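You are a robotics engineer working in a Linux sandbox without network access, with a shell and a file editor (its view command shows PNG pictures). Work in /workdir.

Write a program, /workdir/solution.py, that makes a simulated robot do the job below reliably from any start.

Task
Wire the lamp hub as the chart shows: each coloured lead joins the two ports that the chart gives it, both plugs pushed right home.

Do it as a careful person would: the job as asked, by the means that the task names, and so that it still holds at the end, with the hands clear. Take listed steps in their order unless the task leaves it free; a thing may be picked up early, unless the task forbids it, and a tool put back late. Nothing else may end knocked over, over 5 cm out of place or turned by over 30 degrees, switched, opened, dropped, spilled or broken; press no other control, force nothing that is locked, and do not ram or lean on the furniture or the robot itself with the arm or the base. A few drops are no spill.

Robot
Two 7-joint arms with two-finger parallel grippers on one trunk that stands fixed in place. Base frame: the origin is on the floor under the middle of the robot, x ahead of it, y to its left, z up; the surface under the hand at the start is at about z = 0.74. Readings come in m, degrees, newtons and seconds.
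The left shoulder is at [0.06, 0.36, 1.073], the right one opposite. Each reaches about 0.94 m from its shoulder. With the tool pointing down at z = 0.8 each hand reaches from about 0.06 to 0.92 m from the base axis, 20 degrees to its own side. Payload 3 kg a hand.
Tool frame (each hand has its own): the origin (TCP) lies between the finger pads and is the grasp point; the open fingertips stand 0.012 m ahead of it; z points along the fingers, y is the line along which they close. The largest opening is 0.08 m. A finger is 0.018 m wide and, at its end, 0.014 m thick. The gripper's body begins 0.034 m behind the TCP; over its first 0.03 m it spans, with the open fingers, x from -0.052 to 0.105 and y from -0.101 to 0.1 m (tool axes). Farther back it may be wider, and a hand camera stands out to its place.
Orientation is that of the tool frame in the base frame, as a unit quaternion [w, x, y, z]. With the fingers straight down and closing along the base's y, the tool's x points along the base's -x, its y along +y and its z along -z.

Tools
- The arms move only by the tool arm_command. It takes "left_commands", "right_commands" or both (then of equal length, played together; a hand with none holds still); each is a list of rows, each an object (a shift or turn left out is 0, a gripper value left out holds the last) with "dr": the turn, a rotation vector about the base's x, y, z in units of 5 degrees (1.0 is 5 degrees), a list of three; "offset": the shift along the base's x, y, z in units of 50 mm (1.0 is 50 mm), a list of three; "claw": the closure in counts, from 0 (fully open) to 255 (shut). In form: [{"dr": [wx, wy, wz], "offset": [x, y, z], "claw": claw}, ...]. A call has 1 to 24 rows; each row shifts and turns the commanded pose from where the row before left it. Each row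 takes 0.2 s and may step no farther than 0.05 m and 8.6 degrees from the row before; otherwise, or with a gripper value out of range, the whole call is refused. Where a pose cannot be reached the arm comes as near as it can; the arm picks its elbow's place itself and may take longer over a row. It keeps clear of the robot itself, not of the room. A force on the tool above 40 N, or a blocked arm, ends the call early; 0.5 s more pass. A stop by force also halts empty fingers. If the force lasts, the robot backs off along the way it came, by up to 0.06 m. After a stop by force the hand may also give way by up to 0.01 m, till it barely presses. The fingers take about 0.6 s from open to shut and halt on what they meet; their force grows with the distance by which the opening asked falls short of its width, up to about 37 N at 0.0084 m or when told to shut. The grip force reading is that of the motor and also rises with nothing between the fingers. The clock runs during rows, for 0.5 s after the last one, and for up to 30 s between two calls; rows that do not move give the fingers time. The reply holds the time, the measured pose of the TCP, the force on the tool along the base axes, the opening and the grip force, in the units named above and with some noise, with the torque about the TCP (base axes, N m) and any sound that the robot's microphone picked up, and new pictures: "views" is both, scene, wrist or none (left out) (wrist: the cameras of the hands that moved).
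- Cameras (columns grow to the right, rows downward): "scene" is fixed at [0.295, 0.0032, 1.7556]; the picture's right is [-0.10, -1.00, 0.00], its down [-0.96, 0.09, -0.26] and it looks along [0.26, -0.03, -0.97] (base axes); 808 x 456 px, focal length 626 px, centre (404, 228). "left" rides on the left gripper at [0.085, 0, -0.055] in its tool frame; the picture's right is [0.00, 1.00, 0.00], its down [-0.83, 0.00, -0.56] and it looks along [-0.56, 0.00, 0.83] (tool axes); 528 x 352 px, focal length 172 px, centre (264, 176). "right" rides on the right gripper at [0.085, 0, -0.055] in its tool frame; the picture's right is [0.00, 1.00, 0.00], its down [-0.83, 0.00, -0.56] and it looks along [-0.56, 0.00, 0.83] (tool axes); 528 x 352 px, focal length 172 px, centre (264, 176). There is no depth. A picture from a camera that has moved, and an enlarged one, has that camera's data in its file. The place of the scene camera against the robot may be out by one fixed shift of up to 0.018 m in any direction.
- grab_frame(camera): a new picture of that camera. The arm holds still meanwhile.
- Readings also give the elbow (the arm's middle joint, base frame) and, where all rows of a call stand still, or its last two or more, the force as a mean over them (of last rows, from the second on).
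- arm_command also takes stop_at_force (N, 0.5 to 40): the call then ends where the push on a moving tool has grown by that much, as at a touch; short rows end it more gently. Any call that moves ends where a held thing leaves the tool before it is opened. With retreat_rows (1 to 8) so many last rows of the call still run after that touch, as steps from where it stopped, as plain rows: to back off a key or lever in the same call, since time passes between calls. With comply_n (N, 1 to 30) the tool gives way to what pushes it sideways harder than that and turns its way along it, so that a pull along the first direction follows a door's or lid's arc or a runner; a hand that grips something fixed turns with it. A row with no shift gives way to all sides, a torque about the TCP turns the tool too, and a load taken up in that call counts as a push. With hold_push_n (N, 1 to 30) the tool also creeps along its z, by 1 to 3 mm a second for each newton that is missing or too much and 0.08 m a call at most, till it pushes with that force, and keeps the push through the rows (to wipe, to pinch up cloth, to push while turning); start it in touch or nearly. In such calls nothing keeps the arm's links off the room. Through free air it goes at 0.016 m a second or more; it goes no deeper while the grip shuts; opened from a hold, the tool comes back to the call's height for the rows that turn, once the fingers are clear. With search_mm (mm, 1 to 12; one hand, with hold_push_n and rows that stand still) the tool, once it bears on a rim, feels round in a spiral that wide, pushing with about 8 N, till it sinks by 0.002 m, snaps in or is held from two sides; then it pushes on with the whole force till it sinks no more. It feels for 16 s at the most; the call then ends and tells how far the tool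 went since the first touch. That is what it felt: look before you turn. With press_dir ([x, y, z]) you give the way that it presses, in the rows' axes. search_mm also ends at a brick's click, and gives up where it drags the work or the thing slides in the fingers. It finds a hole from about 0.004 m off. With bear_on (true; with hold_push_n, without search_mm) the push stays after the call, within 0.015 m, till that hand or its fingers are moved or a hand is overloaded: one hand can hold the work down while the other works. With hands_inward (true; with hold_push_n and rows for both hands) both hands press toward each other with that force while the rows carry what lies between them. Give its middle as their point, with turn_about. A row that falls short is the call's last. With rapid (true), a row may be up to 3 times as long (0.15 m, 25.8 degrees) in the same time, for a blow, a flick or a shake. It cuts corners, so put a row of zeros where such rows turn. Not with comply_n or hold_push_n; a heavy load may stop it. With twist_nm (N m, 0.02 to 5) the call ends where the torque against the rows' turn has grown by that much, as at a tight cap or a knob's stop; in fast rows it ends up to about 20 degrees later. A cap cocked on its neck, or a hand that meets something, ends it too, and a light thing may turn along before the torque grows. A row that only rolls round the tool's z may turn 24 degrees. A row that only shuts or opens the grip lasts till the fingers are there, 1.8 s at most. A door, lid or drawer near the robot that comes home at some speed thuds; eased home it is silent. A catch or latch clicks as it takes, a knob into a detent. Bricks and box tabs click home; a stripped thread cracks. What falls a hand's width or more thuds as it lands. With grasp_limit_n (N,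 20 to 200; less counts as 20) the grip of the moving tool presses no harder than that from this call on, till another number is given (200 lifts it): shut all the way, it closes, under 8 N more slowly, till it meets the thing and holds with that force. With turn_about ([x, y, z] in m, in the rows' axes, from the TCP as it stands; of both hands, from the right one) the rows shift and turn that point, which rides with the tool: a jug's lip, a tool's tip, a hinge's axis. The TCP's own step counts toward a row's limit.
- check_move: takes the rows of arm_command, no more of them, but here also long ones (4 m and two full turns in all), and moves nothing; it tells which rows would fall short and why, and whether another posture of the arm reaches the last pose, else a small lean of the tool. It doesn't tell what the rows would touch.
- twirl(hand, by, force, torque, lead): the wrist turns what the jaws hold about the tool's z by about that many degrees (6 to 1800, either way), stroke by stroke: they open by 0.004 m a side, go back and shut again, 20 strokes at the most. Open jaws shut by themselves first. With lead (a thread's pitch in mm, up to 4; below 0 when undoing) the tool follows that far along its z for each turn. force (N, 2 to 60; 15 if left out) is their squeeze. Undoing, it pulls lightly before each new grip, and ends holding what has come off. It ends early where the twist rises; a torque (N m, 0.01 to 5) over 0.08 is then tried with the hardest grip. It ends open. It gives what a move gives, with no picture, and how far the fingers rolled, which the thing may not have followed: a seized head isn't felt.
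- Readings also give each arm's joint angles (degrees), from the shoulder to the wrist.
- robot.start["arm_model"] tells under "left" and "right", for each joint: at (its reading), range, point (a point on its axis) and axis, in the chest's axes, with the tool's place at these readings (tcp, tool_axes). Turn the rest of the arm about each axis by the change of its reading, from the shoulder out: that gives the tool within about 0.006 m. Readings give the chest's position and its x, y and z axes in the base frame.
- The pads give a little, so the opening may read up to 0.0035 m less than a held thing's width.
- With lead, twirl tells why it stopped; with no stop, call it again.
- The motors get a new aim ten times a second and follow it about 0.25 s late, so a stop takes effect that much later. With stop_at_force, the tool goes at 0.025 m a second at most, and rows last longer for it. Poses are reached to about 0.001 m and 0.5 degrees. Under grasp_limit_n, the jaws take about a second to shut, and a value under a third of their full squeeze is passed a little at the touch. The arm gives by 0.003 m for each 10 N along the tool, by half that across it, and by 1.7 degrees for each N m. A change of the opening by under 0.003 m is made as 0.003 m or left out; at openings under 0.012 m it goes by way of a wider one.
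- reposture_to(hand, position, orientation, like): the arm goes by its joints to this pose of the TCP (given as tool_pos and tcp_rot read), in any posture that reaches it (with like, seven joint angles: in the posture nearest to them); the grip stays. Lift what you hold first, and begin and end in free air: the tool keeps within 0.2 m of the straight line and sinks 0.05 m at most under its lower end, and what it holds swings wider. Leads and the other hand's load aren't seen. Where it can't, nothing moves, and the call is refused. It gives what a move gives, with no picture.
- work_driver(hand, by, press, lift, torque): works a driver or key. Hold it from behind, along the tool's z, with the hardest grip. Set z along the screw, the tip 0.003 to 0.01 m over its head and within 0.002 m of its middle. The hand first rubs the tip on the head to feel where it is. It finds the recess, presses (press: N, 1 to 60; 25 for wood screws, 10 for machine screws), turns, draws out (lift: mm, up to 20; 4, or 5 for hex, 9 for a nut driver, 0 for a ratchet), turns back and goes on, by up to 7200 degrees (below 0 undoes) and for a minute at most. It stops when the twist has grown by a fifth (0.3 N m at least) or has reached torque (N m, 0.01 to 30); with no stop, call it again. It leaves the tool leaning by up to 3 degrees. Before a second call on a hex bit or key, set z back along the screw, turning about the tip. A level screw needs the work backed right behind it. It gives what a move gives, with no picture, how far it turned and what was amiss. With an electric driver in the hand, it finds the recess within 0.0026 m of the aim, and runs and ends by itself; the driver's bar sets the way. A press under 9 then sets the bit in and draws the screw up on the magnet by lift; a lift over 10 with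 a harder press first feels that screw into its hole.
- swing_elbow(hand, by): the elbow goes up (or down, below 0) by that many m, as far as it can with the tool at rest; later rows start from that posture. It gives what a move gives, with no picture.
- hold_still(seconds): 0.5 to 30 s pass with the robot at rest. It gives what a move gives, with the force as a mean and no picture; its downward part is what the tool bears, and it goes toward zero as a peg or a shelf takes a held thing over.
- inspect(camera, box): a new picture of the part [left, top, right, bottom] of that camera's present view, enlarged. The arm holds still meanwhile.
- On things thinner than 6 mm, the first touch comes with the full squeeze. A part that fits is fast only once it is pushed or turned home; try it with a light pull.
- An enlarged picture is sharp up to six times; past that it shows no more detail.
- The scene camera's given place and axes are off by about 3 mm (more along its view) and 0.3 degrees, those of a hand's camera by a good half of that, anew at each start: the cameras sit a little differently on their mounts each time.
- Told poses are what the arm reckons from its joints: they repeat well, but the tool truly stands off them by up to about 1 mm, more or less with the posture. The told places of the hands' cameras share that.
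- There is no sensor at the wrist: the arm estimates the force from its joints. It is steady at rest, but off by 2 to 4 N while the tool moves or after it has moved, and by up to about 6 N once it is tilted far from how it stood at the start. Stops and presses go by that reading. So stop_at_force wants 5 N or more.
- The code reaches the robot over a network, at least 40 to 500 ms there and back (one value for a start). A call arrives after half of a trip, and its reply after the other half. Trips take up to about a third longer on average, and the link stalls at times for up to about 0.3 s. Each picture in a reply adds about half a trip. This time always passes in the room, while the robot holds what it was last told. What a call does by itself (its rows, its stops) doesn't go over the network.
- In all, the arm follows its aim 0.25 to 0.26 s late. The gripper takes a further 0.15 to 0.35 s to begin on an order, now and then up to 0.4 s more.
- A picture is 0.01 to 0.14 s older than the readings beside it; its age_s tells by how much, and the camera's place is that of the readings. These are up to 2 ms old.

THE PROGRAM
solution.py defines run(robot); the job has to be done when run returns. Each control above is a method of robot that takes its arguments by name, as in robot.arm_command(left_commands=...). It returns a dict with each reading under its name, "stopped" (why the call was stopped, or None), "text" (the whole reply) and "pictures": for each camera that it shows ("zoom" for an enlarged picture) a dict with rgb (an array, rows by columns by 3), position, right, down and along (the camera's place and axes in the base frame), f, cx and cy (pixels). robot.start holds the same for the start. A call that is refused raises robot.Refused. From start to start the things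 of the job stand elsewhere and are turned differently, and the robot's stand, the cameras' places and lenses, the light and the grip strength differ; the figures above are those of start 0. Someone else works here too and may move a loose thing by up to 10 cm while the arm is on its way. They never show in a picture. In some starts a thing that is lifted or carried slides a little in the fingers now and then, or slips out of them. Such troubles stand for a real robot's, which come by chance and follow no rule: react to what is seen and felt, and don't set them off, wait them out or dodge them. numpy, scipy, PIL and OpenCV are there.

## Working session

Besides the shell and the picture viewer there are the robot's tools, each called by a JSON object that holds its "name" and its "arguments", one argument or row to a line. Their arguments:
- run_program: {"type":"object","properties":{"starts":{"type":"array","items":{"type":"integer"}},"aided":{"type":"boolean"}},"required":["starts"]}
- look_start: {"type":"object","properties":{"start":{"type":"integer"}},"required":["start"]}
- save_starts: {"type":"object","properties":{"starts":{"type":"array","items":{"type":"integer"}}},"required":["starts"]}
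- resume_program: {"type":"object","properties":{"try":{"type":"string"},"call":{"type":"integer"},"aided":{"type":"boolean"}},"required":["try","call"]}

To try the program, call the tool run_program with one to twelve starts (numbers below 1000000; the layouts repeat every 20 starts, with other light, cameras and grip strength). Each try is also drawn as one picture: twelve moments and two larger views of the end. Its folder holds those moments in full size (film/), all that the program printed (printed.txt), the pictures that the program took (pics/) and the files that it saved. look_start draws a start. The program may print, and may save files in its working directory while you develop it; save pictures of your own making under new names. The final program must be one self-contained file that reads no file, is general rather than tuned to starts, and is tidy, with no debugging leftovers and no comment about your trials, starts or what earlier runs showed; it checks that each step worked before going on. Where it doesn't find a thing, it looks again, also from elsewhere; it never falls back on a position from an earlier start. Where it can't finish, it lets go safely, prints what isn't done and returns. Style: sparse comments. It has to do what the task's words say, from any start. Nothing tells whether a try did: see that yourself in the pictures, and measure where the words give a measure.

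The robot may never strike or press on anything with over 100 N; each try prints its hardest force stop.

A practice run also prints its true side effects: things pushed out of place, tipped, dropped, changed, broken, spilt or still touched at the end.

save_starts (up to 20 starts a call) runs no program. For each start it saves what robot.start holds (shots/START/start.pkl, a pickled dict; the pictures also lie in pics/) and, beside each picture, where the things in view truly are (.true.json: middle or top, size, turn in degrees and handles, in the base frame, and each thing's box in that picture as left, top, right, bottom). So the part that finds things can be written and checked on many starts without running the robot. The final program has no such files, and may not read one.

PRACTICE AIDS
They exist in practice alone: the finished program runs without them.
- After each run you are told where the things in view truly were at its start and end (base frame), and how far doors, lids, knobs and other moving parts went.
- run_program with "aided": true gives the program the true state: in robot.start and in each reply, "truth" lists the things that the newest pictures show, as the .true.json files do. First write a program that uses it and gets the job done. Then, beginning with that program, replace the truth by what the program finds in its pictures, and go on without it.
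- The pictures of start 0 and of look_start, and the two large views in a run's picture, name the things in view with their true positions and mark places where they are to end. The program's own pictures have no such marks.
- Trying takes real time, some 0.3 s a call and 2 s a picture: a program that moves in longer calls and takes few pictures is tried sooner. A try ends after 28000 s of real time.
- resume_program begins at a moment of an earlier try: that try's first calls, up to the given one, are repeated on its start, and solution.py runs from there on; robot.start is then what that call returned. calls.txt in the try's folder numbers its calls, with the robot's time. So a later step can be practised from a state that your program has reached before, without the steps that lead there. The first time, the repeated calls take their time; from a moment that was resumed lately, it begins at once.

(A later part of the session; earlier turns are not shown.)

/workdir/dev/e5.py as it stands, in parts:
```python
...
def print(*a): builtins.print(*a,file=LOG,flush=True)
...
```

```bash
cd /workdir; cat src/2_arms.py; cat dev/xhead.py
```

```text
# The hand. BODY holds the lowest corners of its housing, in the tool frame.
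TIP, FINGER_WIDTH, FINGER_THICKNESS, FINGER_FLARE, WIDEST = 0.012, 0.018, 0.014, 0.012, 0.08
BODY = np.array([[x, y, -0.034] for x in (-0.021, 0.021) for y in (-0.095, 0.095)]
                + [[0.0, y, -0.034] for y in (-0.102, 0.102)] + [[-0.052, y, -0.043] for y in (-0.012, 0.012)])


class Setback(Exception):
    """A step did not work out."""


def hand_turn(yaw=0.0, pitch=0.0):
    """Fingers down with the camera behind them; pitch swings the fingers forward."""
    return Rotation.from_euler('yz', [180.0 - pitch, yaw], degrees=True)


class Arm:
    """One arm, with the pose that it was last told and what has been learnt about its camera."""

    def __init__(self, robot, side):
        self.robot, self.side, self.sign = robot, side, 1 if side == 'left' else -1
        self.shoulder = np.array([0.06, 0.36 * self.sign, 0.0])
        self.reply, self.sounds = robot.start, ''
        self.aim, self.turn = self.position, self.rotation
        self.bearing = False
        self.camera = View(robot.start['pictures'][side])
        self.mount = self.to_tool(self.camera.eye), self.rotation.inv().apply(self.camera.axes)
        self.grey = np.ones(3)
        self.ports = None
        self.floor = self.seen_floor = None  # the board's level by touch and by camera
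        self.seen_middle = None  # where, across the fingers, the camera sees a held plug
        self.troubles = []

    @property
    def position(self):
        return np.array(self.reply[self.side + '_tool_pos'], float)

    @property
    def rotation(self):
        return Rotation.from_quat(np.roll(self.reply[self.side + '_tcp_rot'], -1))

    @property
    def force(self):
        return np.array(self.reply[self.side + '_contact_force'], float)

    @property
    def tension(self):
        return np.linalg.norm(self.force * [1, 1, 0.7])

    @property
    def width(self):
        return float(self.reply[self.side + '_width'])

    def rest(self):
        """Take the pose where the hand is for the pose it was told."""
        self.aim, self.turn = self.position, self.rotation

    def to_tool(self, points):
        return (points - self.position) @ self.rotation.as_matrix()

    def to_base(self, points):
        return self.position + points @ self.rotation.as_matrix().T

    def strain(self, points):
        """Zero where the downward hand works with ease, rising toward the ends of its reach."""
        radius = np.linalg.norm((points - self.shoulder)[..., :2], axis=-1)
        cost = np.maximum(0.42 - radius, 0) / 0.04 + np.maximum(radius - 0.76, 0) / 0.015
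        return np.where((radius > 0.28) & (radius < 0.81), cost, np.inf)

    def trouble(self, points):
        """The strain, and more at the places where this arm has failed before."""
        failures = sum(np.linalg.norm(points - place, axis=-1) < 0.025 for place in self.troubles)
        return self.strain(points) + 1.5 * failures

    @contextlib.contextmanager
    def blaming(self, place):
        """Remember this place if a step there fails."""
        self.troubles.append(place)
        yield
        self.troubles.pop()

    def yaw_range(self, point):
        bearing = angles(point * [1, 1, 0] - self.shoulder)[0]
        return (bearing - 140, bearing + 105) if self.sign > 0 else (bearing - 105, bearing + 140)

    def within_reach(self, point):
        out = (point - self.shoulder) * [1, 1, 0]
        return point - unit(out) * max(np.linalg.norm(out) - 0.79, 0.0)

    def send(self, rows, **options):
        for first in range(0, len(rows), 24):
            self.reply = self.robot.arm_command(**{self.side + '_commands': rows[first:first + 24]}, **options)
            self.sounds += ' '.join(line for line in self.reply['text'].splitlines() if 'heard' in line)
            log_move(self, options)  #D
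            if self.reply['stopped']:
                self.rest()
                return False
        return True

    def go(self, *stops, turn=None, step=0.04, opening=None, **options):
        """Move through the stops, turning on the way to the last. False if the call was cut short."""
        rows, start, turn = [], self.aim, self.turn if turn is None else turn
        for k, stop in enumerate(stops):
            spin = (turn * self.turn.inv()).as_rotvec(degrees=True) * (k == len(stops) - 1)
            count = int(max(np.linalg.norm(stop - start) / step, np.linalg.norm(spin) / 7.0)) + 1
            rows += [{'offset': ((stop - start) / count / 0.05).tolist(), 'dr': (spin / count / 5).tolist()}] * count
            start = stop
        if opening is not None:
            rows[0] = {**rows[0], 'claw': round(255 * (1 - opening / WIDEST))}
        self.aim, self.turn = start, turn
        return self.send(rows, **options)

    def reach(self, *stops, turn=None, **options):
        """Like go, but see that the hand gets there."""
        turn = self.turn if turn is None else turn
        for path in (stops, stops[-1:]):
            if not self.go(*path, turn=turn, **options):
                raise Setback(f'the {self.side} hand was stopped: {self.reply["stopped"]}')
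            if np.linalg.norm(self.position - self.aim) < 0.004 and (self.rotation * turn.inv()).magnitude() < 0.05:
                return
            self.rest()
        raise Setback(f'the {self.side} hand fell short')

    def unwind(self):
        """Bring the arm back to the posture it began in, before its joints wander to their ends."""
        first, now = (list(reply[self.side + '_joint angles']) for reply in (self.robot.start, self.reply))
        if abs(now[2] - first[2]) > 15:
            with contextlib.suppress(self.robot.Refused):
                self.reply = self.robot.reposture_to(hand=self.side, position=self.aim.tolist(), like=first,
                                                     orientation=np.roll(self.turn.as_quat(), 1).tolist())
                log('unwound', self.side, np.round(now), np.round(self.reply[self.side + '_joint angles']), self.position - self.aim)  #D
                if self.reply['stopped']:
                    self.rest()

    def grip(self, opening):
        self.send([{'claw': round(255 * (1 - opening / WIDEST))}])

    def look(self, points):
        """A picture enlarged on these points."""
        self.camera.eye, self.camera.axes = self.to_base(self.mount[0]), self.rotation.apply(self.mount[1])
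        pixels, size = self.camera.project(points), np.array(self.camera.hidden.shape[::-1])
        low, high = np.clip(pixels.min(0), 0, size - 40), np.clip(pixels.max(0), 40, size)
        box = [int(v) for v in np.r_[low, np.maximum(high, low + 40)]]
        return View(self.robot.inspect(camera=self.side, box=box)['pictures']['zoom'])

    def hide_fingers(self, view):
        for sign in (-1, 1):
            across = sign * (self.width / 2 + np.array([-0.001, FINGER_THICKNESS + 0.002]))
            view.hide(self.to_base(np.r_[grid([-0.01, 0.01], across, [TIP + 0.001, -0.01]),
                                         grid([-0.015, 0.015], [across[0], sign * 0.07], [-0.034])]))
        return view


class Hub:
    """The row of ports. A place on the board is u to the left of its middle and d in front of it."""

    def __init__(self, ports):
        self.origin = ports.mean(0) * [1, 1, 0]
        self.left = unit((ports[0] - ports[-1]) * [1, 1, 0])
        self.into = np.cross(self.left, UP)
        self.yaw = angles(self.into)[0]
        self.ports, self.places = ports, self.u(ports)
        self.rests = np.r_[self.places[0] + 0.018, self.places, self.places[-1] - 0.018]

    def u(self, points):
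        return (points - self.origin) @ self.left

    def d(self, points):
        return (self.origin - points) @ self.into

    def point(self, u, d, z):
        return self.points([u], [d], [z])[0]

    def points(self, us, ds, zs):
        return self.origin + grid(us, ds, zs) @ np.array([self.left, -self.into, UP])

    def moved(self, points, u, d, turn):
        """Where these points go when the hub slides and turns about its middle."""
        return self.point(u, d, 0.0) + Rotation.from_euler('z', turn, degrees=True).apply(points - self.origin)


class Lettering:
    """The box tops as first seen, by which the hub is found again when it has slid."""

    # From coarse to fine: the size of a cell, the cells searched each way, the turns tried.
    SEARCH = ((0.003, 40, np.arange(-24, 25, 1.5)),
              (0.001, 5, np.linspace(-1, 1, 9)),
              (0.0003, 5, np.linspace(-0.2, 0.2, 9)))

    def __init__(self, hub, views, level, ports):
        self.hub, self.level, self.ports, self.move = hub, level, ports, np.zeros(3)
        self.first = [[self.flatten(view, self.move, cell, 0) for view in views] for cell, _, _ in self.SEARCH]

    def flatten(self, view, move, cell, margin):
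        """The fine detail of a picture, laid flat on the box tops and some cells beyond."""
        us = np.arange(-margin, (np.ptp(self.hub.places) + 0.06) / cell + margin) * cell + self.hub.places[-1] - 0.03
        ds = np.arange(-margin, 0.066 / cell + margin) * cell - 0.06
        points = self.hub.moved(self.hub.points(us, ds, [self.level]), *move)
        pixels = view.project(points).reshape(len(us), len(ds), 2).astype(np.float32)
        per_mm = view.focal / view.depth(points.mean(0)) / 1000
        blur = max(0.8, 700 * cell * per_mm)
        grey = np.log(view.rgb.mean(2) + 10)
        detail = np.tanh(12 * (cv2.GaussianBlur(grey, (0, 0), blur) - cv2.GaussianBlur(grey, (0, 0), 2.5 * blur)))
        detail[cv2.dilate(view.hidden, disc(5 * blur)) > 0] = 0
        return cv2.remap(detail, pixels[..., 0], pixels[..., 1], cv2.INTER_LINEAR)

    def follow(self, views):
        """Where the ports are now."""
        move = np.zeros(3)
        for (cell, margin, turns), first in zip(self.SEARCH, self.first):
            scores = np.mean([[cv2.matchTemplate(self.flatten(view, move + [0, 0, turn], cell, margin), then,
                                                 cv2.TM_CCORR_NORMED) for turn in turns]
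                              for view, then in zip(views, first)], 0)
            k, row, column = np.unravel_index(scores.argmax(), scores.shape)
            move[2] += turns[k]
            move[:2] += cell * np.array([row - margin, column - margin]) @ heading(move[2] + np.array([0, 90]))[:, :2]
        log('hub at', move * [1e3, 1e3, 1], 'score %.2f' % scores.max())  #D
        if scores.max() < 0.3:
            raise Setback('the hub was not found again')
        if abs(move[0] - self.move[0]) < 0.0015:
            move[0] = self.move[0]
        self.move = move
        return [self.hub.moved(ports, *move) for ports in self.ports]


@dataclass
class Grasp:
    """A way to take a lead's end: by its 'cord', by its 'barrel', or 'firm', which is fit for pushing it in."""
    position: np.ndarray
    yaw: float
    pitch: float
    opening: float
    kind: str
    cost: float


@dataclass
class Load:
    """A plug in the hand: its barrel's middle and its direction, in the tool frame."""
    colour: str
    middle: np.ndarray
    axis: np.ndarray
    kind: str
    width: float = 2 * RADIUS

    def held(self, arm):
        return arm.width > 0.5 * self.width

    def pose(self, arm):
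        return np.r_[arm.to_base(self.middle), angles(arm.rotation.apply(self.axis))]

    def hand_pose(self, middle, yaw):
        """Where the hand has to be for the plug to lie level there."""
        twist, tilt = angles(hand_turn().apply(self.axis))
        turn = hand_turn(yaw - twist, -tilt if self.kind == 'firm' else 0.0)
        return middle - turn.apply(self.middle), turn
import numpy as np
from scipy.spatial.transform import Rotation
def run(robot):
    def go(side, d, dr=(0,0,0), n=None, claw=None, **kw):
        d=np.array(d,float); dr=np.array(dr,float); n=n or int(max(np.linalg.norm(d)/0.04,np.linalg.norm(dr)/7))+1
        rows=[{'offset':(d/n/0.05).tolist(),'dr':(dr/n/5).tolist()}]*n
        if claw is not None: rows[0]={**rows[0],'claw':claw}
        r=robot.arm_command(**{side+'_commands':rows},**kw)
        print(side,r[side+'_tool_pos'],r[side+'_contact_force'],r[side+'_width'],(r['stopped'] or '')[:50]); return r
    s=robot.start
```

```bash
cd /workdir; cat src/4_job.py
```

```text
TIME_LIMIT = 7000
ROUGH_LEVEL = 0.75  # of the board, until it has been felt


class Job:
    def __init__(self, robot):
        self.robot = robot
        self.failures = Setback, robot.Refused, ValueError
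        self.arms = [Arm(robot, side) for side in ('left', 'right')]
        self.floor = ROUGH_LEVEL
        self.hub = self.takes = self.lettering = self.room = None
        self.filled, self.snapped, self.home = set(), set(), set()
        self.failed_grasps, self.false_plugs = [], []

    def travel(self, arm, position, turn=hand_turn(), opening=None):
        """Move the empty hand through free air, rising first if it is low."""
        clear = self.floor + 0.095
        if arm.aim[2] < clear - 0.005:
            arm.go(np.r_[arm.aim[:2], clear])
        arm.reach(position, turn=turn, opening=opening)

    def park(self, arm):
        spot = np.array([0.42, 0.55 * arm.sign, self.floor + 0.25])
        if np.linalg.norm(arm.aim - spot) > 0.01:
            self.travel(arm, spot)

    def other(self, arm):
        return self.arms[arm is self.arms[0]]

    def take_turn(self, arm):
        self.park(self.other(arm))

    def label(self, arm, view, distance, plugs_hidden=False):
        """Tell the leads in a picture by their colours, leaving out the hub."""
        hub = self.hub
        view.hide(hub.points(hub.places[[0, -1]] + [0.04, -0.04], [0.009, -0.06], [0, BOX_HEIGHT]) + self.floor * UP)
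        for port in self.filled if plugs_hidden else ():
            view.hide(hub.ports[port] + grid([-BARREL - RELIEF, 0], [-0.009, 0.009], [-0.008, 0.008]))
        return view.classify(arm.grey, distance)

    def view(self, arm, points):
        """A labelled picture of the board around these points."""
        view = arm.hide_fingers(arm.look(points))
        return self.label(arm, view, view.depth(points.mean(0)))

    # Getting to know the board

    def find_board(self):
        """Guess the row of ports from the row of plugs that lies before it."""
        for x in (0.45, 0.56, 0.38):
            plugs = []
            for arm in self.arms:
                self.travel(arm, np.array([x, 0.2 * arm.sign, self.floor + 0.27]), opening=0.0)
            for arm in self.arms:
                view = arm.look(arm.position * [1, 1, 0] + grid([-0.1, 0.28], [-0.3, 0.3], [self.floor]))
                grey = mat_grey(view, self.floor)
                if grey is None:
                    break
                arm.grey = grey
                view.classify(grey, 0.36)
                plugs += [pose for colour in HUES for score, pose in spot_plugs(view, colour, self.floor + RADIUS)
                          if score > 0.85 and abs(wrap(pose[3])) < 25]
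            else:
                plugs = np.array(plugs).reshape(-1, 5)
                log('board plugs', len(plugs))  #D
                if len(plugs) >= 8:
                    x = np.median(plugs[:, 0])
                    y = plugs[np.abs(plugs[:, 0] - x) < 0.03, 1]
                    return Hub(np.array([[x + 0.06, y.max(), 0.0], [x + 0.06, y.min(), 0.0]]))
        raise Setback('the leads were not found')

    def scan_ports(self, arm, rough, shift):
        self.take_turn(arm)
        views = []
        for k, u in enumerate(arm.sign * (np.linspace(0.3, -0.02, 5) + shift)):
            d, z = (0.06, 0.15) if k % 2 else (0.0, 0.13)
            self.travel(arm, arm.within_reach(rough.point(u, d, self.floor + z)))
            view = arm.look(rough.points([u - 0.14, u + 0.14], [-0.02, 0.07], [self.floor + 0.03]))
            views.append(arm.hide_fingers(view))
        return find_holes(views, self.floor)

    def find_ports(self):
        """Each arm keeps the ports as its own camera sees them, so that the camera's error cancels."""
        rough = self.find_board()
        seen = [np.zeros((0, 3)) for _ in self.arms]
        for shift in (0.0, 0.04, -0.04):
            seen = [merged(holes, self.scan_ports(arm, rough, shift)) for arm, holes in zip(self.arms, seen)]
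            ports = merged(*seen)
            gaps = [np.linalg.norm(ports[:, None] - holes, axis=-1) for holes in seen]
            known = [gap.min(1, initial=1.0) < 0.012 for gap in gaps]
            log('holes', [len(h) for h in seen], len(ports))  #D
            if len(ports) == 2 * len(COLOURS) and (known[0] & known[1]).any():
                break
        else:
            raise Setback('the ports were not all found')
        left, right = [holes[gap.argmin(1)] for holes, gap in zip(seen, gaps)]
        apart = (left - right)[known[0] & known[1]].mean(0)
        self.arms[0].ports = np.where(known[0][:, None], left, right + apart)
        self.arms[1].ports = np.where(known[1][:, None], right, left - apart)
        self.hub, self.lettering = Hub((self.arms[0].ports + self.arms[1].ports) / 2), None
        log('hub', self.hub.origin, self.hub.yaw, 'apart', apart, self.hub.places)  #D

    def find_wiring(self):
        hub = self.hub
        for (d, height, pitch), arm in itertools.product(((0.05, 0.25, 42), (0.09, 0.3, 35), (0.04, 0.2, 50)),
                                                         self.arms[::-1]):
            self.take_turn(arm)
            self.travel(arm, hub.point(0.0, d, self.floor + height), hand_turn(hub.yaw, pitch))
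            view = arm.look(arm.to_base(grid([0.085, -0.07], [-0.115, 0.115], [0.1])))
            self.takes = read_chart(view.classify(arm.grey, 0.3), hub.places)
            log('chart', self.takes)  #D
            if self.takes:
                return
        raise Setback('the chart could not be read')

    def feel_floor(self, arm):
        """Touch a bare place on the board with shut fingers."""
        self.take_turn(arm)
        spots, costs = self.room.spots()
        for spot in spots[np.argsort(costs + arm.strain(spots) + 3 * np.abs(self.hub.u(spots) - 0.12 * arm.sign))[:3]]:
            self.travel(arm, np.r_[spot[:2], self.floor + 0.095], opening=0.0)
            arm.go(np.r_[spot[:2], self.floor + TIP + 0.02])
            touched = not arm.go(np.r_[spot[:2], self.floor + TIP - 0.015], step=0.002, stop_at_force=6)
            level = arm.position[2] - TIP
            log('floor', arm.side, spot, touched, level)  #D
            arm.go(arm.aim + 0.03 * UP)
            if touched and level < self.floor + 0.015:
                arm.floor, arm.seen_floor = level, level + 0.004
                return
        raise Setback('the board was not felt')

    def overview(self, attempt=0):
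        """The board from four places above it, which differ at each attempt."""
        for _ in range(3):
            views = []
            for shift in ((0.1, -0.1), (0.15, -0.04), (0.04, -0.15))[attempt % 3]:
                for arm in sorted(self.arms, key=lambda arm: arm.sign * self.hub.u(arm.aim)):
                    self.travel(arm, self.hub.point(0.2 * arm.sign + shift, 0.18, self.floor + 0.25), opening=0.0)
                    arm.unwind()
                for arm in self.arms:
                    area = self.hub.points(self.hub.u(arm.aim) + np.array([-0.25, 0.25]), [0.0, 0.32], [self.floor])
                    views.append(arm.hide_fingers(arm.look(area)))
            if self.follow_hub(views) < 0.01:
                break
        return [self.label(arm, view, 0.31, True) for arm, view in zip(2 * self.arms, views)]

    def follow_hub(self, views):
        """Move the ports along with the hub, which slides easily. Returns how far they went."""
        if self.lettering is None:
            self.lettering = Lettering(self.hub, views, self.floor + BOX_HEIGHT, [arm.ports for arm in self.arms])
            return 0.0
        before = self.hub.ports
        self.arms[0].ports, self.arms[1].ports = self.lettering.follow(views)
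        self.hub = Hub((self.arms[0].ports + self.arms[1].ports) / 2)
        return np.linalg.norm(self.hub.ports - before, axis=1).max()

    def open_ports(self, colour):
        return [port for port, wanted in enumerate(self.takes) if wanted == colour and port not in self.filled]

    def loose_plugs(self, views, colour):
        """The likeliest poses of this lead's unplugged ends, from left to right."""
        found = []
        for view in views:
            for score, pose in spot_plugs(view, colour, self.floor + RADIUS):
                u, d = abs(self.hub.u(pose[:3])) - self.hub.places[0], self.hub.d(pose[:3])
                failed = sum(c == colour and np.linalg.norm(p - pose[:3]) < 0.02 for c, p in self.false_plugs)
                if u < 0.16 and 0.012 < d < 0.34:
                    found.append((score - doubt(view, pose) - 0.15 * (failed + (u > 0.11 or d < 0.035)), pose))
        plugs = []
        for score, pose in sorted(found, key=lambda item: -item[0]):
            if score > 0.4 and all(np.linalg.norm(pose[:2] - other[:2]) > 0.025 for other in plugs):
                plugs.append(pose)
        log('loose', colour, [(round(s, 2), round(self.hub.u(p[:3]) * 1e3), round(self.hub.d(p[:3]) * 1e3), round(p[3])) for s, p in sorted(found, key=lambda item: -item[0])[:8]])  #D
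        return sorted(plugs[:len(self.open_ports(colour))], key=lambda pose: -pose[1])

    # Handling a plug

    def close_views(self, arm, centre):
        hub, views = self.hub, []
        for aside, ahead in ((0.05, 0.015), (-0.05, 0.015), (0.0, 0.07)):
            station = hub.point(hub.u(centre) + aside, max(hub.d(centre) - ahead, -0.04), self.floor + 0.1)
            self.travel(arm, arm.within_reach(station), opening=0.0)
            views.append(self.view(arm, centre + grid([-0.07, 0.07], [-0.07, 0.07], [0.0])))
        return views

    def study(self, arm, colour, rough):
        """A plug's pose and a grasp for it, from three sides and, if it is hemmed in, from farther along its cord."""
        hub, own = self.hub, COLOURS.index(colour)
        centre = rough[:3] - 0.028 * heading(rough[3])
        views = self.close_views(arm, centre)
        plug = triangulate_plug(views, colour, rough, self.floor + RADIUS)
        log('study', colour, 'rough', rough, 'fit', plug)  #D
        if plug is None or hub.d(plug[:3]) < 0.035 and plug[2] > self.floor + 0.025:
            self.false_plugs.append((colour, rough[:3]))
            raise Setback(f'no loose {colour} plug was seen from close by')
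        on_board = plug[2] - RADIUS > min(arm.seen_floor, arm.floor) - 0.006
        if on_board:
            arm.seen_floor = np.clip(plug[2] - RADIUS, arm.floor - 0.005, arm.seen_floor)
        plug[4] *= abs(plug[4]) > 3
        points, labels = carve(views, centre, self.floor)
        grasp = choose_grasp(hub, arm, plug, points, labels == own, self.failed_grasps)
        cord = follow_cord(plug, points[labels == own])
        if grasp.cost > 55 and cord:
            farther = cord[-1][0] - 0.025 * cord[-1][1]
            if np.isfinite(arm.strain(farther)):
                more, more_labels = carve(self.close_views(arm, farther), farther, self.floor)
                halfway, onward = (centre + farther) / 2, (farther - centre) * [1, 1, 0]
                old, new = [(seen - halfway) @ onward > 0 for seen in (points, more)]
                points, labels = np.r_[points[~old], more[new]], np.r_[labels[~old], more_labels[new]]
                grasp = choose_grasp(hub, arm, plug, points, labels == own, self.failed_grasps)
        return plug, grasp

    def pick(self, arm, colour, rough):
        plug, grasp = self.study(arm, colour, rough)
        self.failed_grasps.append(grasp.position)
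        turn = hand_turn(grasp.yaw, grasp.pitch)
        self.travel(arm, np.r_[grasp.position[:2], self.floor + 0.095], turn)
        arm.reach(grasp.position + 0.05 * UP, stop_at_force=10)

        now = plug
        if grasp.kind != 'cord':
            view = self.view(arm, plug[:3] + grid([-0.045, 0.045], [-0.045, 0.045], [0.0]))
            now, share = fit_plug([view], colour, plug, [0.004, 0.004, 0.0001, 5, 0.1])
            log('last look', (now - plug) * [1e3, 1e3, 1e3, 1, 1], 'share %.2f' % share)  #D
            if share < 0.35 or abs(now[3] - plug[3]) > 6:
                raise Setback(f'the {colour} plug has moved')
        position = grasp.position + (now - plug)[:3] - turn.apply([0.0, arm.seen_middle or 0.0, 0.0])
        aim = position + (arm.aim - arm.position) * [1, 1, 0.75]

        arm.reach(aim + 0.03 * UP, aim + 0.014 * UP, stop_at_force=9)
        arm.grip(grasp.opening)
        kind = grasp.kind
        if not arm.go(aim, step=0.0025, stop_at_force=10) or arm.force[2] > 7:
            short = arm.position[2] - position[2]
            hold = now[2] - arm.seen_floor - (arm.position[2] - TIP - arm.floor)
            if short > 0.001 and (kind == 'cord' or hold < 0.0007):
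                raise Setback(f'the fingers met something beside the {colour} plug')
            kind = 'barrel' if short > 0.001 and hold < 0.003 else kind
            arm.go(arm.aim + 0.0004 * UP)
            if arm.force[2] > 7:
                arm.go(arm.aim + 0.001 * UP)
        load = Load(colour, arm.to_tool(now[:3]), arm.rotation.inv().apply(heading(now[3], now[4])), kind)
        arm.grip(0.0)
        load.width = arm.width
        log('gripped', arm.width, load, 'z %.4f' % (arm.position[2] - position[2]))  #D
        if not 0.001 < arm.width < 0.0107:
            self.let_go(arm)
            raise Setback(f'the fingers did not shut on the {colour} plug alone')
        if kind == 'firm' and arm.width > 0.0089:
            load.middle[1], load.axis = arm.seen_middle or 0.0, unit(load.axis * [1, 0, 1])
        elif kind == 'firm':
            load.kind = 'barrel'
        return load

    def carry(self, arm, load, position, turn):
        """Lift the plug backward, out from under any cord, and bring it over that position."""
        hub, high = self.hub, self.floor + 0.1
        back = arm.aim - 0.03 * unit(arm.rotation.apply(load.axis) * [1, 1, 0])
        above = hub.point(hub.u(back), max(hub.d(back), 0.09), high)
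        beyond = hub.point(hub.u(position), max(hub.d(position), 0.09), high)
        way_back = [(arm.aim + 0.002 * UP, arm.turn)]
        for stops, spin in (([arm.aim + 0.008 * UP, above], arm.turn), ([beyond], turn), ([position], turn)):
            for path in (stops, stops[-1:], stops[-1:]):
                arrived = arm.go(*path, turn=spin, stop_at_force=8)
                if not load.held(arm):
                    raise Setback(f'the {load.colour} plug slipped out of the fingers')
                if arrived or arm.tension > 6:
                    break
            if not arrived or arm.tension > 6:
                for place, posed in way_back[::-1]:
                    arm.go(place, turn=posed, stop_at_force=14)
                self.let_go(arm)
                raise Setback(f'the {load.colour} lead is caught')
            way_back.append((arm.aim, arm.turn))

    def lay_down(self, arm, load, spot, yaw):
        """Lay the plug on the board tail first, so that its cord lies straight."""
        hand_yaw = angles(load.hand_pose(spot, yaw)[1].apply([-1, 0, 0]))[0]
        yaw += np.clip(hand_yaw, *arm.yaw_range(spot)) - hand_yaw
< truncated lines 282-313 >
...max(0.02, arm.width + 0.008))
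        self.withdraw(arm, height)

    def withdraw(self, arm, height=0.18):
        """Rise slowly, and shut the fingers on the way to feel that they are empty.

        A cord that pulls is shed by giving way to it, and what is wedged between the fingers by opening them wide."""
        level = low = self.floor + BOX_HEIGHT + TIP + 0.003
        for _ in range(12):
            risen = arm.go(np.r_[arm.aim[:2], max(level, arm.aim[2])], stop_at_force=7)
            if arm.tension > 6:
                log('NOTE hooked', arm.force)  #D
                arm.go(arm.aim + 0.012 * unit(arm.force * [1, 1, 0.3]), stop_at_force=8)
                arm.grip(0.013)
            elif risen:
                arm.grip(0.0)
                if arm.width > 0.001:
                    log('NOTE clings', arm.width)  #D
                    arm.go(np.r_[arm.aim[:2], low], stop_at_force=7)
                    arm.grip(0.06)
                    height = max(height, 0.14)
                elif level >= self.floor + height:
                    return
                level = self.floor + height

    def check_load(self, arm, load):
        """See how the plug sits in the fingers, where it may have slid."""
        if not load.held(arm):
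            raise Setback(f'the {load.colour} plug slipped out of the fingers')
        expected = load.pose(arm)
        view = arm.look(expected[:3] + grid([-0.035, 0.048], [-0.02, 0.02], [0.0]))
        pose, score = fit_held_plug(view, expected)
        log('in hand', (pose - expected) * [1e3, 1e3, 1e3, 1, 1], 'share %.2f' % (score + 0.25), 'SLID' * bool(abs(pose[4] - expected[4]) > 2.5 or np.linalg.norm((pose - expected)[[0, 2]]) > 0.0015), 'w', arm.width)  #D
        keep('held', view=view.picture, expected=expected, position=arm.position, rotation=arm.rotation.as_quat(), grey=arm.grey, colour=load.colour, middle=load.middle)  #D
        if score > 0.5:
            axis = heading(pose[3], pose[4])
            if abs(pose[4] - expected[4]) > 2.5:
                load.axis = arm.rotation.inv().apply(axis)
            load.middle = arm.to_tool(pose[:3] + BARREL / 2 * axis) - BARREL / 2 * load.axis
            arm.seen_middle = load.middle[1]

    # Plugging in

    def hold_hub(self, helper, port):
        """Press down on a box with the free hand, so that the hub does not slide away from the plug."""
        costs = holding_costs(self.hub, helper, port)
        if helper.bearing or np.isinf(costs.min()):
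            return
        top = self.hub.point(self.hub.rests[costs.argmin()], -0.022, self.floor + BOX_HEIGHT + TIP)
        self.travel(helper, top + 0.035 * UP, hand_turn(self.hub.yaw, 20), opening=0.014)
        helper.bearing = True
        helper.go(top + 0.006 * UP)
        if helper.go(top - 0.012 * UP, step=0.001, stop_at_force=7):
            raise Setback('the hub was not felt')
        for _ in range(3):
            helper.send([{}] * 4, hold_push_n=25, press_dir=[0, 0, -1], bear_on=True)
            log('holding at', self.hub.rests[costs.argmin()], helper.position, helper.force)  #D
            if helper.force[2] > 12:
                break

    def release_hub(self):
        for arm in self.arms:
            if arm.bearing:
                arm.bearing = False
                arm.go(arm.aim + 0.05 * UP)
                arm.rest()

    def gap(self, arm, load, port):
        return (arm.ports[port] - arm.to_base(load.middle + BARREL / 2 * load.axis)) @ self.hub.into

    def push_home(self, arm, load, port):
        """Push on in small steps, yielding to side loads, until the plug snaps in or goes no farther.

        False if it skids aside instead, as it does outside its hole."""
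        into, start, skids = self.hub.into, arm.position, False
        trace = []  #D
        for _ in range(20):
            skids = np.linalg.norm(np.cross(arm.position - start, into)) > 0.004 and 'snap' not in arm.sounds
            if skids or 'snap' in arm.sounds or -arm.force @ into > 31 or self.gap(arm, load, port) < -0.005:
                break
            aside = np.clip(0.00018 * (arm.force - arm.force @ into * into), -0.0007, 0.0007)
            if not arm.go(arm.aim + 0.0012 * into + aside):
                break
            trace.append('%.1f/%.0f,%.0f,%.0f' % (1e3 * self.gap(arm, load, port), -arm.force @ into, arm.force[1], arm.force[2]))  #D
        log('push', arm.side, port, *trace, arm.sounds, 'w', arm.width)  #D
        log('NOTE skid', arm.position - start) if skids else None  #D
        if 'snap' in arm.sounds:
            self.snapped.add(port)
        arm.go(arm.aim + ((arm.position - arm.aim) @ into - 0.0003) * into)
        return not skids

    def plug_in(self, arm, load, port):
        into = self.hub.into
        ready = arm.ports[port] - (BARREL / 2 + PIN + 0.01) * into
        position, turn = load.hand_pose(ready, self.hub.yaw)
        self.carry(arm, load, position + 0.025 * UP - 0.01 * into, turn)
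        self.hold_hub(self.other(arm), port)
        for _ in range(3):
            arm.reach(position, turn=turn, stop_at_force=12)
            self.check_load(arm, load)
            position, turn = load.hand_pose(ready, self.hub.yaw)
            arm.reach(position, turn=turn, stop_at_force=12)
            mouth = arm.aim + arm.ports[port] - arm.to_base(load.middle + (BARREL / 2 + PIN) * load.axis)
            arm.sounds = ''
            arm.go(mouth - 0.005 * into, mouth + (PIN - 0.003) * into, step=0.003, stop_at_force=8)
            log('entered gap %.1f force' % (1e3 * self.gap(arm, load, port)), arm.force, arm.sounds)  #D
            if load.held(arm) and self.gap(arm, load, port) > PIN - 0.005:
                arm.send([{}] * 6, hold_push_n=10, search_mm=4, press_dir=into.tolist())
                arm.rest()
                log('searched gap %.1f force' % (1e3 * self.gap(arm, load, port)), arm.force, arm.sounds)  #D
            if not load.held(arm) or self.gap(arm, load, port) < PIN - 0.005 and self.push_home(arm, load, port):
                return self.let_go(arm, 0.095)
            arm.go(arm.aim - (PIN + 0.008 - min(self.gap(arm, load, port), PIN)) * into)
        raise Setback(f'the {load.colour} plug did not find its port')

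    def seat_gap(self, arm, port):
        """How far the plug in this port stands proud, or None if no plug of the right colour is in it."""
        hub, colour = self.hub, self.takes[port]
        poses = np.array([np.r_[arm.ports[port] - (BARREL / 2 + gap) * hub.into + aside * hub.left, hub.yaw, 0.0]
                          for gap in np.arange(-0.007, PIN, 0.0005) for aside in np.linspace(-0.002, 0.002, 5)])
        for aside in (0.0, 0.04 * arm.sign):
            self.travel(arm, arm.within_reach(hub.point(hub.places[port] + aside, -0.035, self.floor + 0.1)))
            view = arm.look(arm.ports[port] + grid([-0.06, 0.02], [-0.03, 0.03], [0.0])).classify(arm.grey, 0.13, 0.92)
            view.shows = lambda points: colour != 'white' or hub.d(points) > 0.012
            scores = agreement([view], colour, poses, 0.001) + agreement([view], colour, poses, 0.0005)
            pose, share = fit_plug([view], colour, poses[scores.argmax()], [0.003, 0.001, 0.0002, 2, 1])
            gap = (arm.ports[port] - pose[:3]) @ hub.into - BARREL / 2
            log('seated', arm.side, port, colour, 'gap %.2f' % (1e3 * gap), 'aside %.2f' % (1e3 * (pose[:3] - arm.ports[port]) @ hub.left), 'score %.2f share %.2f' % (scores.max(), share), 'snapped' * (port in self.snapped))  #D
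            if scores.max() > 0.6 and share > 0.4:
                return gap
        return None

    def push_again(self, arm, port, gap):
        """Grip a plug that stands proud behind its barrel, where it cannot slide, and push it home."""
        hub, turn = self.hub, hand_turn(self.hub.yaw)
        middle = arm.ports[port] - (BARREL / 2 + gap) * hub.into
        position = middle - (BARREL + FINGER_WIDTH + 0.004) / 2 * hub.into
        position += (TIP - 0.007 + arm.floor - arm.seen_floor) * UP - turn.apply([0.0, arm.seen_middle or 0.0, 0.0])
        self.hold_hub(self.other(arm), port)
        self.travel(arm, position + 0.05 * UP, turn, opening=0.018)
        arm.reach(position + (arm.aim - arm.position) * [1, 1, 0], step=0.01, stop_at_force=9)
        load = Load(self.takes[port], arm.to_tool(middle), turn.inv().apply(hub.into), 'firm')
        arm.grip(0.0)
        arm.sounds = ''
        self.push_home(arm, load, port)
        self.let_go(arm, 0.095)

    def check_port(self, arm, port):
        """See whether the plug is in its port, and push it again until it has snapped home."""
        for attempt in range(3):
            gap = self.seat_gap(arm, port)
            if gap is None and port not in self.snapped:
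                return self.filled.discard(port)
            self.filled.add(port)
            if port in self.snapped or attempt == 2 or attempt and gap < 0.0008:
                break
            self.push_again(arm, port, gap)

    def recover(self):
        """Put down whatever a hand holds and lift it clear."""
        self.release_hub()
        for arm in self.arms:
            if 0.001 < arm.width < 0.016 and arm.reply[arm.side + '_finger_force'] > 5 and self.room:
                arm.go(arm.aim - max(0.09 - self.hub.d(arm.aim), 0) * self.hub.into, stop_at_force=10)
                spot = self.room.best(lambda points: excess(np.linalg.norm((points - arm.aim)[..., :2], axis=-1), 0.04))
                above = np.r_[spot[:2], max(arm.aim[2], self.floor + 0.06)]
                arm.go(above, turn=hand_turn(self.hub.yaw), stop_at_force=10)
                arm.go(np.r_[arm.aim[:2], arm.floor + TIP + 0.004], step=0.01, stop_at_force=7)
                self.let_go(arm)
            elif arm.aim[2] < self.floor + 0.09:
                self.withdraw(arm)

    # The job

    def advance(self, colour, attempt):
        """Make one move toward wiring this lead."""
        views = self.overview(attempt)
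        hub, ports = self.hub, self.open_ports(colour)
        log_plugs(self, views)  #D
        plugs = self.loose_plugs(views, colour)
        if len(plugs) < len(ports):
            raise Setback(f'a {colour} plug was not found')
        ends = [pose[:3] for pose in plugs] + [hub.ports[port] for port in self.filled if self.takes[port] == colour]
        self.room = Room(hub, views, self.floor, COLOURS.index(colour))
        moves = rank_moves(hub, self.arms, ends, ports, self.room)
        if not moves:
            raise Setback(f'the {colour} lead is out of reach')
        _, end, arm, target = moves[0]
        log('MOVE', colour, (round(hub.u(ends[end]) * 1e3), round(hub.d(ends[end]) * 1e3), round(plugs[end][3])), arm.side, 'port %d' % target if np.isscalar(target) else (round(hub.u(target) * 1e3), round(hub.d(target) * 1e3)), 'cost %.1f' % moves[0][0])  #D

        self.take_turn(arm)
        with arm.blaming(ends[end]):
            load = self.pick(arm, colour, plugs[end])
        if load.kind == 'cord':
            self.drag_clear(arm, load)
        elif np.isscalar(target) and load.kind == 'firm':
            with arm.blaming(hub.ports[target] - BARREL / 2 * hub.into):
                self.plug_in(arm, load, target)
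                self.check_port(arm, target)
                self.release_hub()
                if target not in self.filled:
                    raise Setback(f'the {colour} plug did not stay in its port')
        else:
            if np.isscalar(target):
                arm.troubles.append(ends[end])
                target = self.room.best(lambda points: excess(np.linalg.norm(points - arm.aim, axis=-1), 0.1)
                                        + np.minimum(arm.trouble(points), 50))
            apart = hub.u(target) - hub.u(ends[1 - end])
            splay = np.clip(110 * (apart - np.clip(apart, -0.05, 0.05)), -30, 30)
            with arm.blaming(target):
                self.lay_down(arm, load, target, hub.yaw + splay)
        self.failed_grasps.pop()

    def wire(self, colour):
        attempt = 0
        for _ in range(14):
            if not self.open_ports(colour) or max(arm.reply['time'] for arm in self.arms) > TIME_LIMIT:
                return
            try:
                self.advance(colour, attempt)
                attempt = 0
            except self.failures:
                log('SETBACK', __import__('sys').exc_info()[1])  #D
                attempt += 1
                self.recover()
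            if attempt == 4 and not self.filled:
                self.find_ports()

    def check_all(self, attempt):
        """Look at every port. A plug is home if it stands no prouder than its neighbours that snapped in."""
        self.overview(attempt)
        owners = [self.arms[int(place < 0)] for place in self.hub.places]
        gaps = {}
        for port, arm in enumerate(owners):
            self.take_turn(arm)
            gap = self.seat_gap(arm, port)
            if gap is not None:
                gaps[port] = gap
        self.filled = set(gaps)
        self.snapped &= self.filled
        self.home = set()
        for port in gaps:
            neighbours = sorted(self.snapped, key=lambda other: abs(other - port))[:5]
            if gaps[port] < np.median([gaps[other] for other in neighbours] or [0]) + 0.0022:
                self.home.add(port)
        log('home', sorted(self.home), 'proud', sorted(self.filled - self.home))  #D
        for port in sorted(self.filled - self.home):
            self.snapped.discard(port)
            self.take_turn(owners[port])
            self.check_port(owners[port], port)
            self.release_hub()

    def work(self):
        self.find_ports()
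        self.find_wiring()
        views = self.overview()
        self.room = Room(self.hub, views, self.floor)
        for arm in self.arms:
            self.feel_floor(arm)
        self.floor = np.mean([arm.floor for arm in self.arms])
        order = wiring_order(self.hub, self.takes, {colour: self.loose_plugs(views, colour) for colour in COLOURS})
        log('order', order)  #D
        for attempt in range(4):
            for colour in order:
                self.wire(colour)
            try:
                self.check_all(attempt)
            except self.failures:
                log('SETBACK', __import__('sys').exc_info()[1])  #D
                self.recover()
            if len(self.home) == len(self.takes):
                break


def run(robot):
    robot = Spy(robot)  #D
    job = Job(robot)
    try:
        job.work()
    except job.failures as trouble:
        print(trouble)
        log('TROUBLE', trouble)  #D
        job.recover()
    for arm in job.arms:
        with contextlib.suppress(*job.failures):
            job.park(arm)
    undone = {colour for port, colour in enumerate(job.takes or COLOURS) if port not in job.home}
    print('Not wired: ' + ', '.join(sorted(undone)) if undone else 'All leads are wired as the chart shows.')
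    log('END', undone)  #D
```

```bash
cd /workdir; cat src/3_plan.py; cat dev/build.sh; cat dev/ed.py
```

```text
BOX_HEIGHT = 0.067
LONGEST_SPAN = 0.33


def excess(value, scale):
    return (np.maximum(value, 0) / scale) ** 2


def wiring_order(hub, takes, plugs):
    """The leads in the order in which those already wired cover the rest least."""
    ports = {colour: hub.places[[c == colour for c in takes]] for colour in plugs}
    cover = dict.fromkeys(itertools.permutations(plugs, 2), 0.0)
    for over, under in cover:
        for pose, goal in zip(plugs[under], ports[under]):
            u = hub.u(pose[:3])
            inside = np.clip(1 + min(ports[over][0] - u, u - ports[over][1]) / 0.03, 0, 1)
            cover[over, under] += inside * (0.3 + abs(goal - u))
    return min(itertools.permutations(plugs), key=lambda order: sum(map(cover.get, itertools.combinations(order, 2))))


class Room:
    """What it costs to lay a plug down at each place on the board: most near other leads."""

    def __init__(self, hub, views, floor, ignored=None):
        us, ds = np.arange(hub.places[-1] - 0.1, hub.places[0] + 0.1, 0.002), np.arange(0.07, 0.32, 0.002)
        points = hub.points(us, ds, floor + np.arange(0.003, 0.05, 0.004)).reshape(len(us), len(ds), -1, 3)
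        labels = np.array([view.label_at(points) for view in views])
        labels[labels == ignored] = BARE
        ranges = [np.linalg.norm(points[..., 0, :] - view.eye, axis=-1) for view in views] + (labels[..., 0] == HIDDEN)
        taken = np.take_along_axis(labels[..., 0], ranges.argmin(0)[None], 0)[0] != BARE
        for one, other in itertools.combinations(labels, 2):
            taken |= ((one == other) & (one >= 0)).any(-1)
        clearance = ndimage.distance_transform_edt(~(taken & (ds < 0.27))) * 0.002
        self.taken = points[..., 0, :2][taken]
        behind = np.minimum(np.roll(clearance, -20, 1), np.roll(clearance, -35, 1))
        cost = excess(0.034 - clearance, 0.009) + excess(0.06 - clearance, 0.03) + excess(0.025 - behind, 0.015)
        inner = np.s_[20:-20, 24:-39]
        self.points, self.cost = points[..., 0, :][inner], (cost + excess(ds - 0.19, 0.05))[inner]

    def clearance(self, points):
        return np.linalg.norm(points[:, None, :2] - self.taken, axis=-1).min(initial=1.0)

    def best(self, extra_cost):
        return self.points[np.unravel_index((self.cost + extra_cost(self.points)).argmin(), self.cost.shape)]

    def spots(self):
        """The best place in each strip from the hub to the front, and its cost."""
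        strips = [np.s_[first:first + 15] for first in range(0, len(self.cost), 15)]
        best = [np.unravel_index(self.cost[strip].argmin(), self.cost[strip].shape) for strip in strips]
        return (np.array([self.points[strip][at] for strip, at in zip(strips, best)]),
                np.array([self.cost[strip][at] for strip, at in zip(strips, best)]))


def holding_costs(hub, helper, port):
    """For each rest on the box tops: how ill it serves the helper to hold the hub while that port is plugged."""
    apart = (hub.rests - hub.places[port]) * helper.sign
    at_end = (hub.rests > hub.places[0]) | (hub.rests < hub.places[-1])
    strain = helper.strain(hub.points(hub.rests, [0.04], [0.0]))
    return np.where(apart > 0.245, apart / 0.3 + 0.5 * at_end + strain, np.inf)


def rank_moves(hub, arms, ends, ports, room):
    """Every next move for one lead as (cost, end, arm, target), cheapest first.

    Its loose ends come first, one for each of its open ports. A target is a port's number or a free
    spot, where the other arm can take over or the cord is given slack. Moving one end turns and
    shoves the other, the more so the farther apart they are."""
    spots, spot_costs = room.spots()
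    nodes = [np.r_[[end], spots, hub.ports[ports] - BARREL / 2 * hub.into] for end in ends]
    lying = np.arange(len(nodes[0])) <= len(spots)
    arrival = [np.r_[np.inf, 1 + spot_costs, [min(holding_costs(hub, helper, port).min() - 0.8, 6) for port in ports]]
               for helper in arms[::-1]]
    costs = []
    for end, (own, other) in enumerate([nodes, nodes[::-1]]):
        strain = np.array([arm.trouble(own) for arm in arms])
        way = np.linalg.norm(own[:, None] - own, axis=-1)
        possible = lying[:, None] & ~(lying & (way < 0.04)) & (end < len(ports))
        step = np.where(possible, 1 + way + strain[:, :, None] + (strain + arrival)[:, None], np.inf)
        span = np.linalg.norm((own[:, None] - other)[..., :2], axis=-1)
        shove = excess(span - 0.2, 0.08) + excess(0.1 - span, 0.025) + 0.8 * (hub.d(other) > 0.09)
        pull = lying * (len(ports) > 1) * shove + excess(span + 0.012 * lying[:, None] - LONGEST_SPAN, 0.008)
        side = hub.u(own)[:, None] > hub.u(other)
        costs.append(step[..., None] + pull + 0.3 * (side[:, None] != side))

    rest = np.full((len(lying),) * 2, np.inf)
    rest[([-1, -2], [-2, -1]) if len(ports) > 1 else (-1, 0)] = 0
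    for _ in range(10):
        rest = np.minimum(rest, np.minimum((costs[0] + rest).min((0, 2)), (costs[1] + rest.T).min((0, 2)).T))
    moves = [(costs[end][k, 0, j, 0] + (rest.T if end else rest)[j, 0], end, arm, target)
             for end in (0, 1) for k, arm in enumerate(arms) for j, target in enumerate([*spots, *ports], 1)]
    return sorted((move for move in moves if np.isfinite(move[0])), key=lambda move: move[0])


def clears_boxes(hub, position, turn, floor):
    corners = position + turn.apply(BODY)
    low = corners[:, 2] < floor + BOX_HEIGHT + 0.003
    return hub.d(position) > 0.03 and (hub.d(corners[low]) > 0.004).all()


def crowding(hub, points, tip, yaw, pitch, opening):
    """How badly the fingers run into these points on their way down to tip.

    They come down shut and open just above their goal, so a cord that hangs higher is pushed
    aside, as far as it can bend that near to its port."""
    offsets = points - tip
    rise = offsets[:, 2]
    along, across = offsets @ heading(yaw), np.abs(offsets @ heading(yaw + 90))
    along = np.maximum(along, -along - np.maximum(rise, 0) * np.tan(np.radians(pitch)))
    spread = opening / 2 + FINGER_FLARE * np.clip(rise / 0.036, 0, 1)
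    spread -= (rise > 0.021) * np.clip(1.3 * (hub.d(points) - BARREL - RELIEF), 0, spread)
    inside = np.minimum(FINGER_WIDTH / 2 - along, FINGER_THICKNESS + spread - across)
    return 5 * (np.clip(inside[rise > -0.004] / 0.003 + 0.9, 0, 1) ** 2).sum()


def choose_grasp(hub, arm, plug, points, own, failed):
    """The grasp that keeps the fingers clearest of the other leads, seen as points; own marks this lead's."""
    axis, cord = heading(plug[3], plug[4]), follow_cord(plug, points[own])
    spine = np.array([plug[:3] + s * axis for s in np.arange(-BARREL / 2 - RELIEF - 0.006, BARREL / 2, 0.002)]
                     + [place for place, _ in cord])
    tip = plug[:3] + (BARREL + PIN) / 2 * axis
    mine = own & (np.linalg.norm((points[:, None] - spine)[..., :2], axis=-1).min(1) < RADIUS + 0.003)
    points = points[~mine & (np.linalg.norm(points - tip, axis=1) > PIN / 2)]

    holds = [(plug[:3] + s * axis, plug[3], RADIUS, cost)
             for s, cost in ((-0.002, 0), (0.001, 1), (-0.005, 0.5), (-0.008, 3), (-0.011, 9))]
    holds += [(place, angles(ahead)[0], 0.002, 28 + k) for k, (place, ahead) in enumerate(cord[:-1]) if k > 0]
    gaps = [0.005] if arm.seen_middle is None else [0.005, 0.0025]
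    best, lowest = None, np.inf
    raised = points[points[:, 2] > arm.seen_floor + 0.007]
    for (centre, yaw, radius, cost), twist, flip, (lean, above_cords) in itertools.product(
            holds, (0, 8, -8, 15, -15, 22, -22, 35, -35), (0, 180), ((0, False), (15, False), (0, True))):
        if above_cords and radius < RADIUS:
            continue
        rise = centre[2] - (arm.seen_floor if centre[2] > arm.seen_floor else min(arm.seen_floor, plug[2] - RADIUS))
        least = 0.0038 if above_cords else 0.0014 if radius == RADIUS else 0.0012
        fit = not flip and abs(twist) < 25 and -25 < plug[4] < 20 and rise - least > 0.003
        kind = 'cord' if radius < RADIUS else 'firm' if fit else 'barrel'
        yaw, pitch = wrap(yaw + twist + flip), lean + (kind == 'firm') * np.clip(plug[4], 0, 15)
        turn = hand_turn(yaw, pitch)
        fingers = turn.apply(UP)
        height = max(rise - 0.007, least + FINGER_WIDTH / 2 * np.sin(np.radians(pitch)))
        tip = centre + fingers * (height - rise) / fingers[2]
        position = tip - TIP * fingers + (arm.floor - arm.seen_floor) * UP
        cost += 6 * (twist / 22) ** 2 + lean / 5 + 18 * (kind == 'barrel') + 3 * (bool(flip) + above_cords)
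        cost += sum(30 for other in failed if np.linalg.norm(other - position) < 0.012)
        low, high = arm.yaw_range(position)
        if cost > lowest or not low < yaw < high or not clears_boxes(hub, position, turn, arm.floor):
            continue
        half = (radius + FINGER_WIDTH / 2 * np.sin(np.radians(abs(twist)))) / np.cos(np.radians(twist))
        lowest_edge = tip - FINGER_WIDTH / 2 * np.sin(np.radians(pitch)) * UP
        for left, right in itertools.product(gaps, repeat=2):
            shift, opening = (left - right) / 2 * heading(yaw + 90), 2 * half + left + right
            total = cost + (0.01 - left - right) / 0.002
            total += crowding(hub, raised if above_cords else points, lowest_edge + shift, yaw, pitch, opening)
            if total < lowest:
                best, lowest = Grasp(position + shift, yaw, pitch, opening, kind, total), total
    log('grasp', best, 'cost %.1f' % lowest, 'cord', len(cord), 'd %.3f' % hub.d(plug[:3]))  #D
    if best is None:
        raise Setback('there is no room to take a plug')
    return best
#!/bin/bash
cd /workdir
if [ "$1" = dbg ]; then cat src/*.py dev/dbg.py $2 > solution.py; else cat src/*.py | grep -v '#D$' > solution.py; fi
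python -m py_compile solution.py && wc -l solution.py
def sub(p, old, new):
    p='/workdir/src/'+{'V':'1_vision.py','A':'2_arms.py','P':'3_plan.py','J':'4_job.py'}[p]
    s=open(p).read(); assert s.count(old)==1, (p, old, s.count(old)); open(p,'w').write(s.replace(old,new))
def between(p, start, end, new):
    p='/workdir/src/'+{'V':'1_vision.py','A':'2_arms.py','P':'3_plan.py','J':'4_job.py'}[p]
    s=open(p).read(); assert s.count(start)==1,(start,s.count(start)); a=s.index(start); b=s.index(end,a+1) if end else len(s); open(p,'w').write(s[:a]+new+s[b:])
```

```bash
cd /workdir; sed -n 276,318p src/4_job.py; cat > dev/x209.py <<'EOF'
import numpy as np
from scipy.spatial.transform import Rotation
def run(robot):
    s=robot.start
    print(s['text'])
    for side in ('left','right'):
        print(side, s[side+'_tool_pos'], s[side+'_tcp_rot'], s[side+'_joint angles'], s[side+'_elbow'], s[side+'_contact_force'], s[side+'_width'])
    r=robot.arm_command(left_commands=[{'offset':[0,0,0.3]}]*2, stop_at_force=7, views='both')
    print(r['text'])
    r=robot.check_move(left_commands=[{'offset':[0,0,0.5]}]*4)
    print(r['text'])
    m=s.get('arm_model')
    print(m['left'] if m else None)
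EOF
cp dev/x209.py solution.py
```

```text
            way_back.append((arm.aim, arm.turn))

    def lay_down(self, arm, load, spot, yaw):
        """Lay the plug on the board tail first, so that its cord lies straight."""
        hand_yaw = angles(load.hand_pose(spot, yaw)[1].apply([-1, 0, 0]))[0]
        yaw += np.clip(hand_yaw, *arm.yaw_range(spot)) - hand_yaw
        position, turn = load.hand_pose(spot, yaw)
        position[2] = arm.floor + TIP + 0.003
        self.carry(arm, load, position + 0.02 * heading(yaw) + 0.04 * UP, turn)
        arm.go(position + 0.008 * UP, position, step=0.003, stop_at_force=7)
        self.let_go(arm)

    def drag_clear(self, arm, load):
        """Draw the plug by its cord, low over the board, to a freer place close by."""
        hub, plug = self.hub, arm.to_base(load.middle)
        back = unit((arm.position - plug) * [1, 1, 0])

        def extra_cost(points):
            way = (points - plug) * [1, 1, 0]
            cramped = hub.d(arm.position + way) < min(hub.d(arm.position), 0.11)
            return (((np.linalg.norm(way, axis=-1) - 0.06) / 0.025) ** 2 + 4 * (1 - unit(way) @ back)
                    + 100 * cramped + np.minimum(arm.strain(arm.position + way), 50))
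        way = (self.room.best(extra_cost) - plug) * [1, 1, 0]
        log('drag', way * 1e3)  #D
        low = np.r_[arm.aim[:2], max(arm.aim[2], arm.floor + TIP + 0.008)]
        hop = 0.045 * UP * (self.room.clearance(low + np.linspace(0.3, 1, 8)[:, None] * way) < 0.016)
        log('NOTE hop') if hop.any() else None  #D
        for _ in range(2):
            stops = [low, low + 0.2 * way + hop, low + 0.8 * way + hop, low + way]
            if arm.go(*[stop for stop in stops if (stop - arm.aim) @ way > -1e-5], step=0.01, stop_at_force=8):
                break
            if arm.tension > 5:
                arm.go(arm.aim - 0.01 * unit(way))
                break
        self.let_go(arm)

    def let_go(self, arm, height=0.18):
        arm.grip(max(0.02, arm.width + 0.008))
        self.withdraw(arm, height)

    def withdraw(self, arm, height=0.18):
        """Rise slowly, and shut the fingers on the way to feel that they are empty.
```

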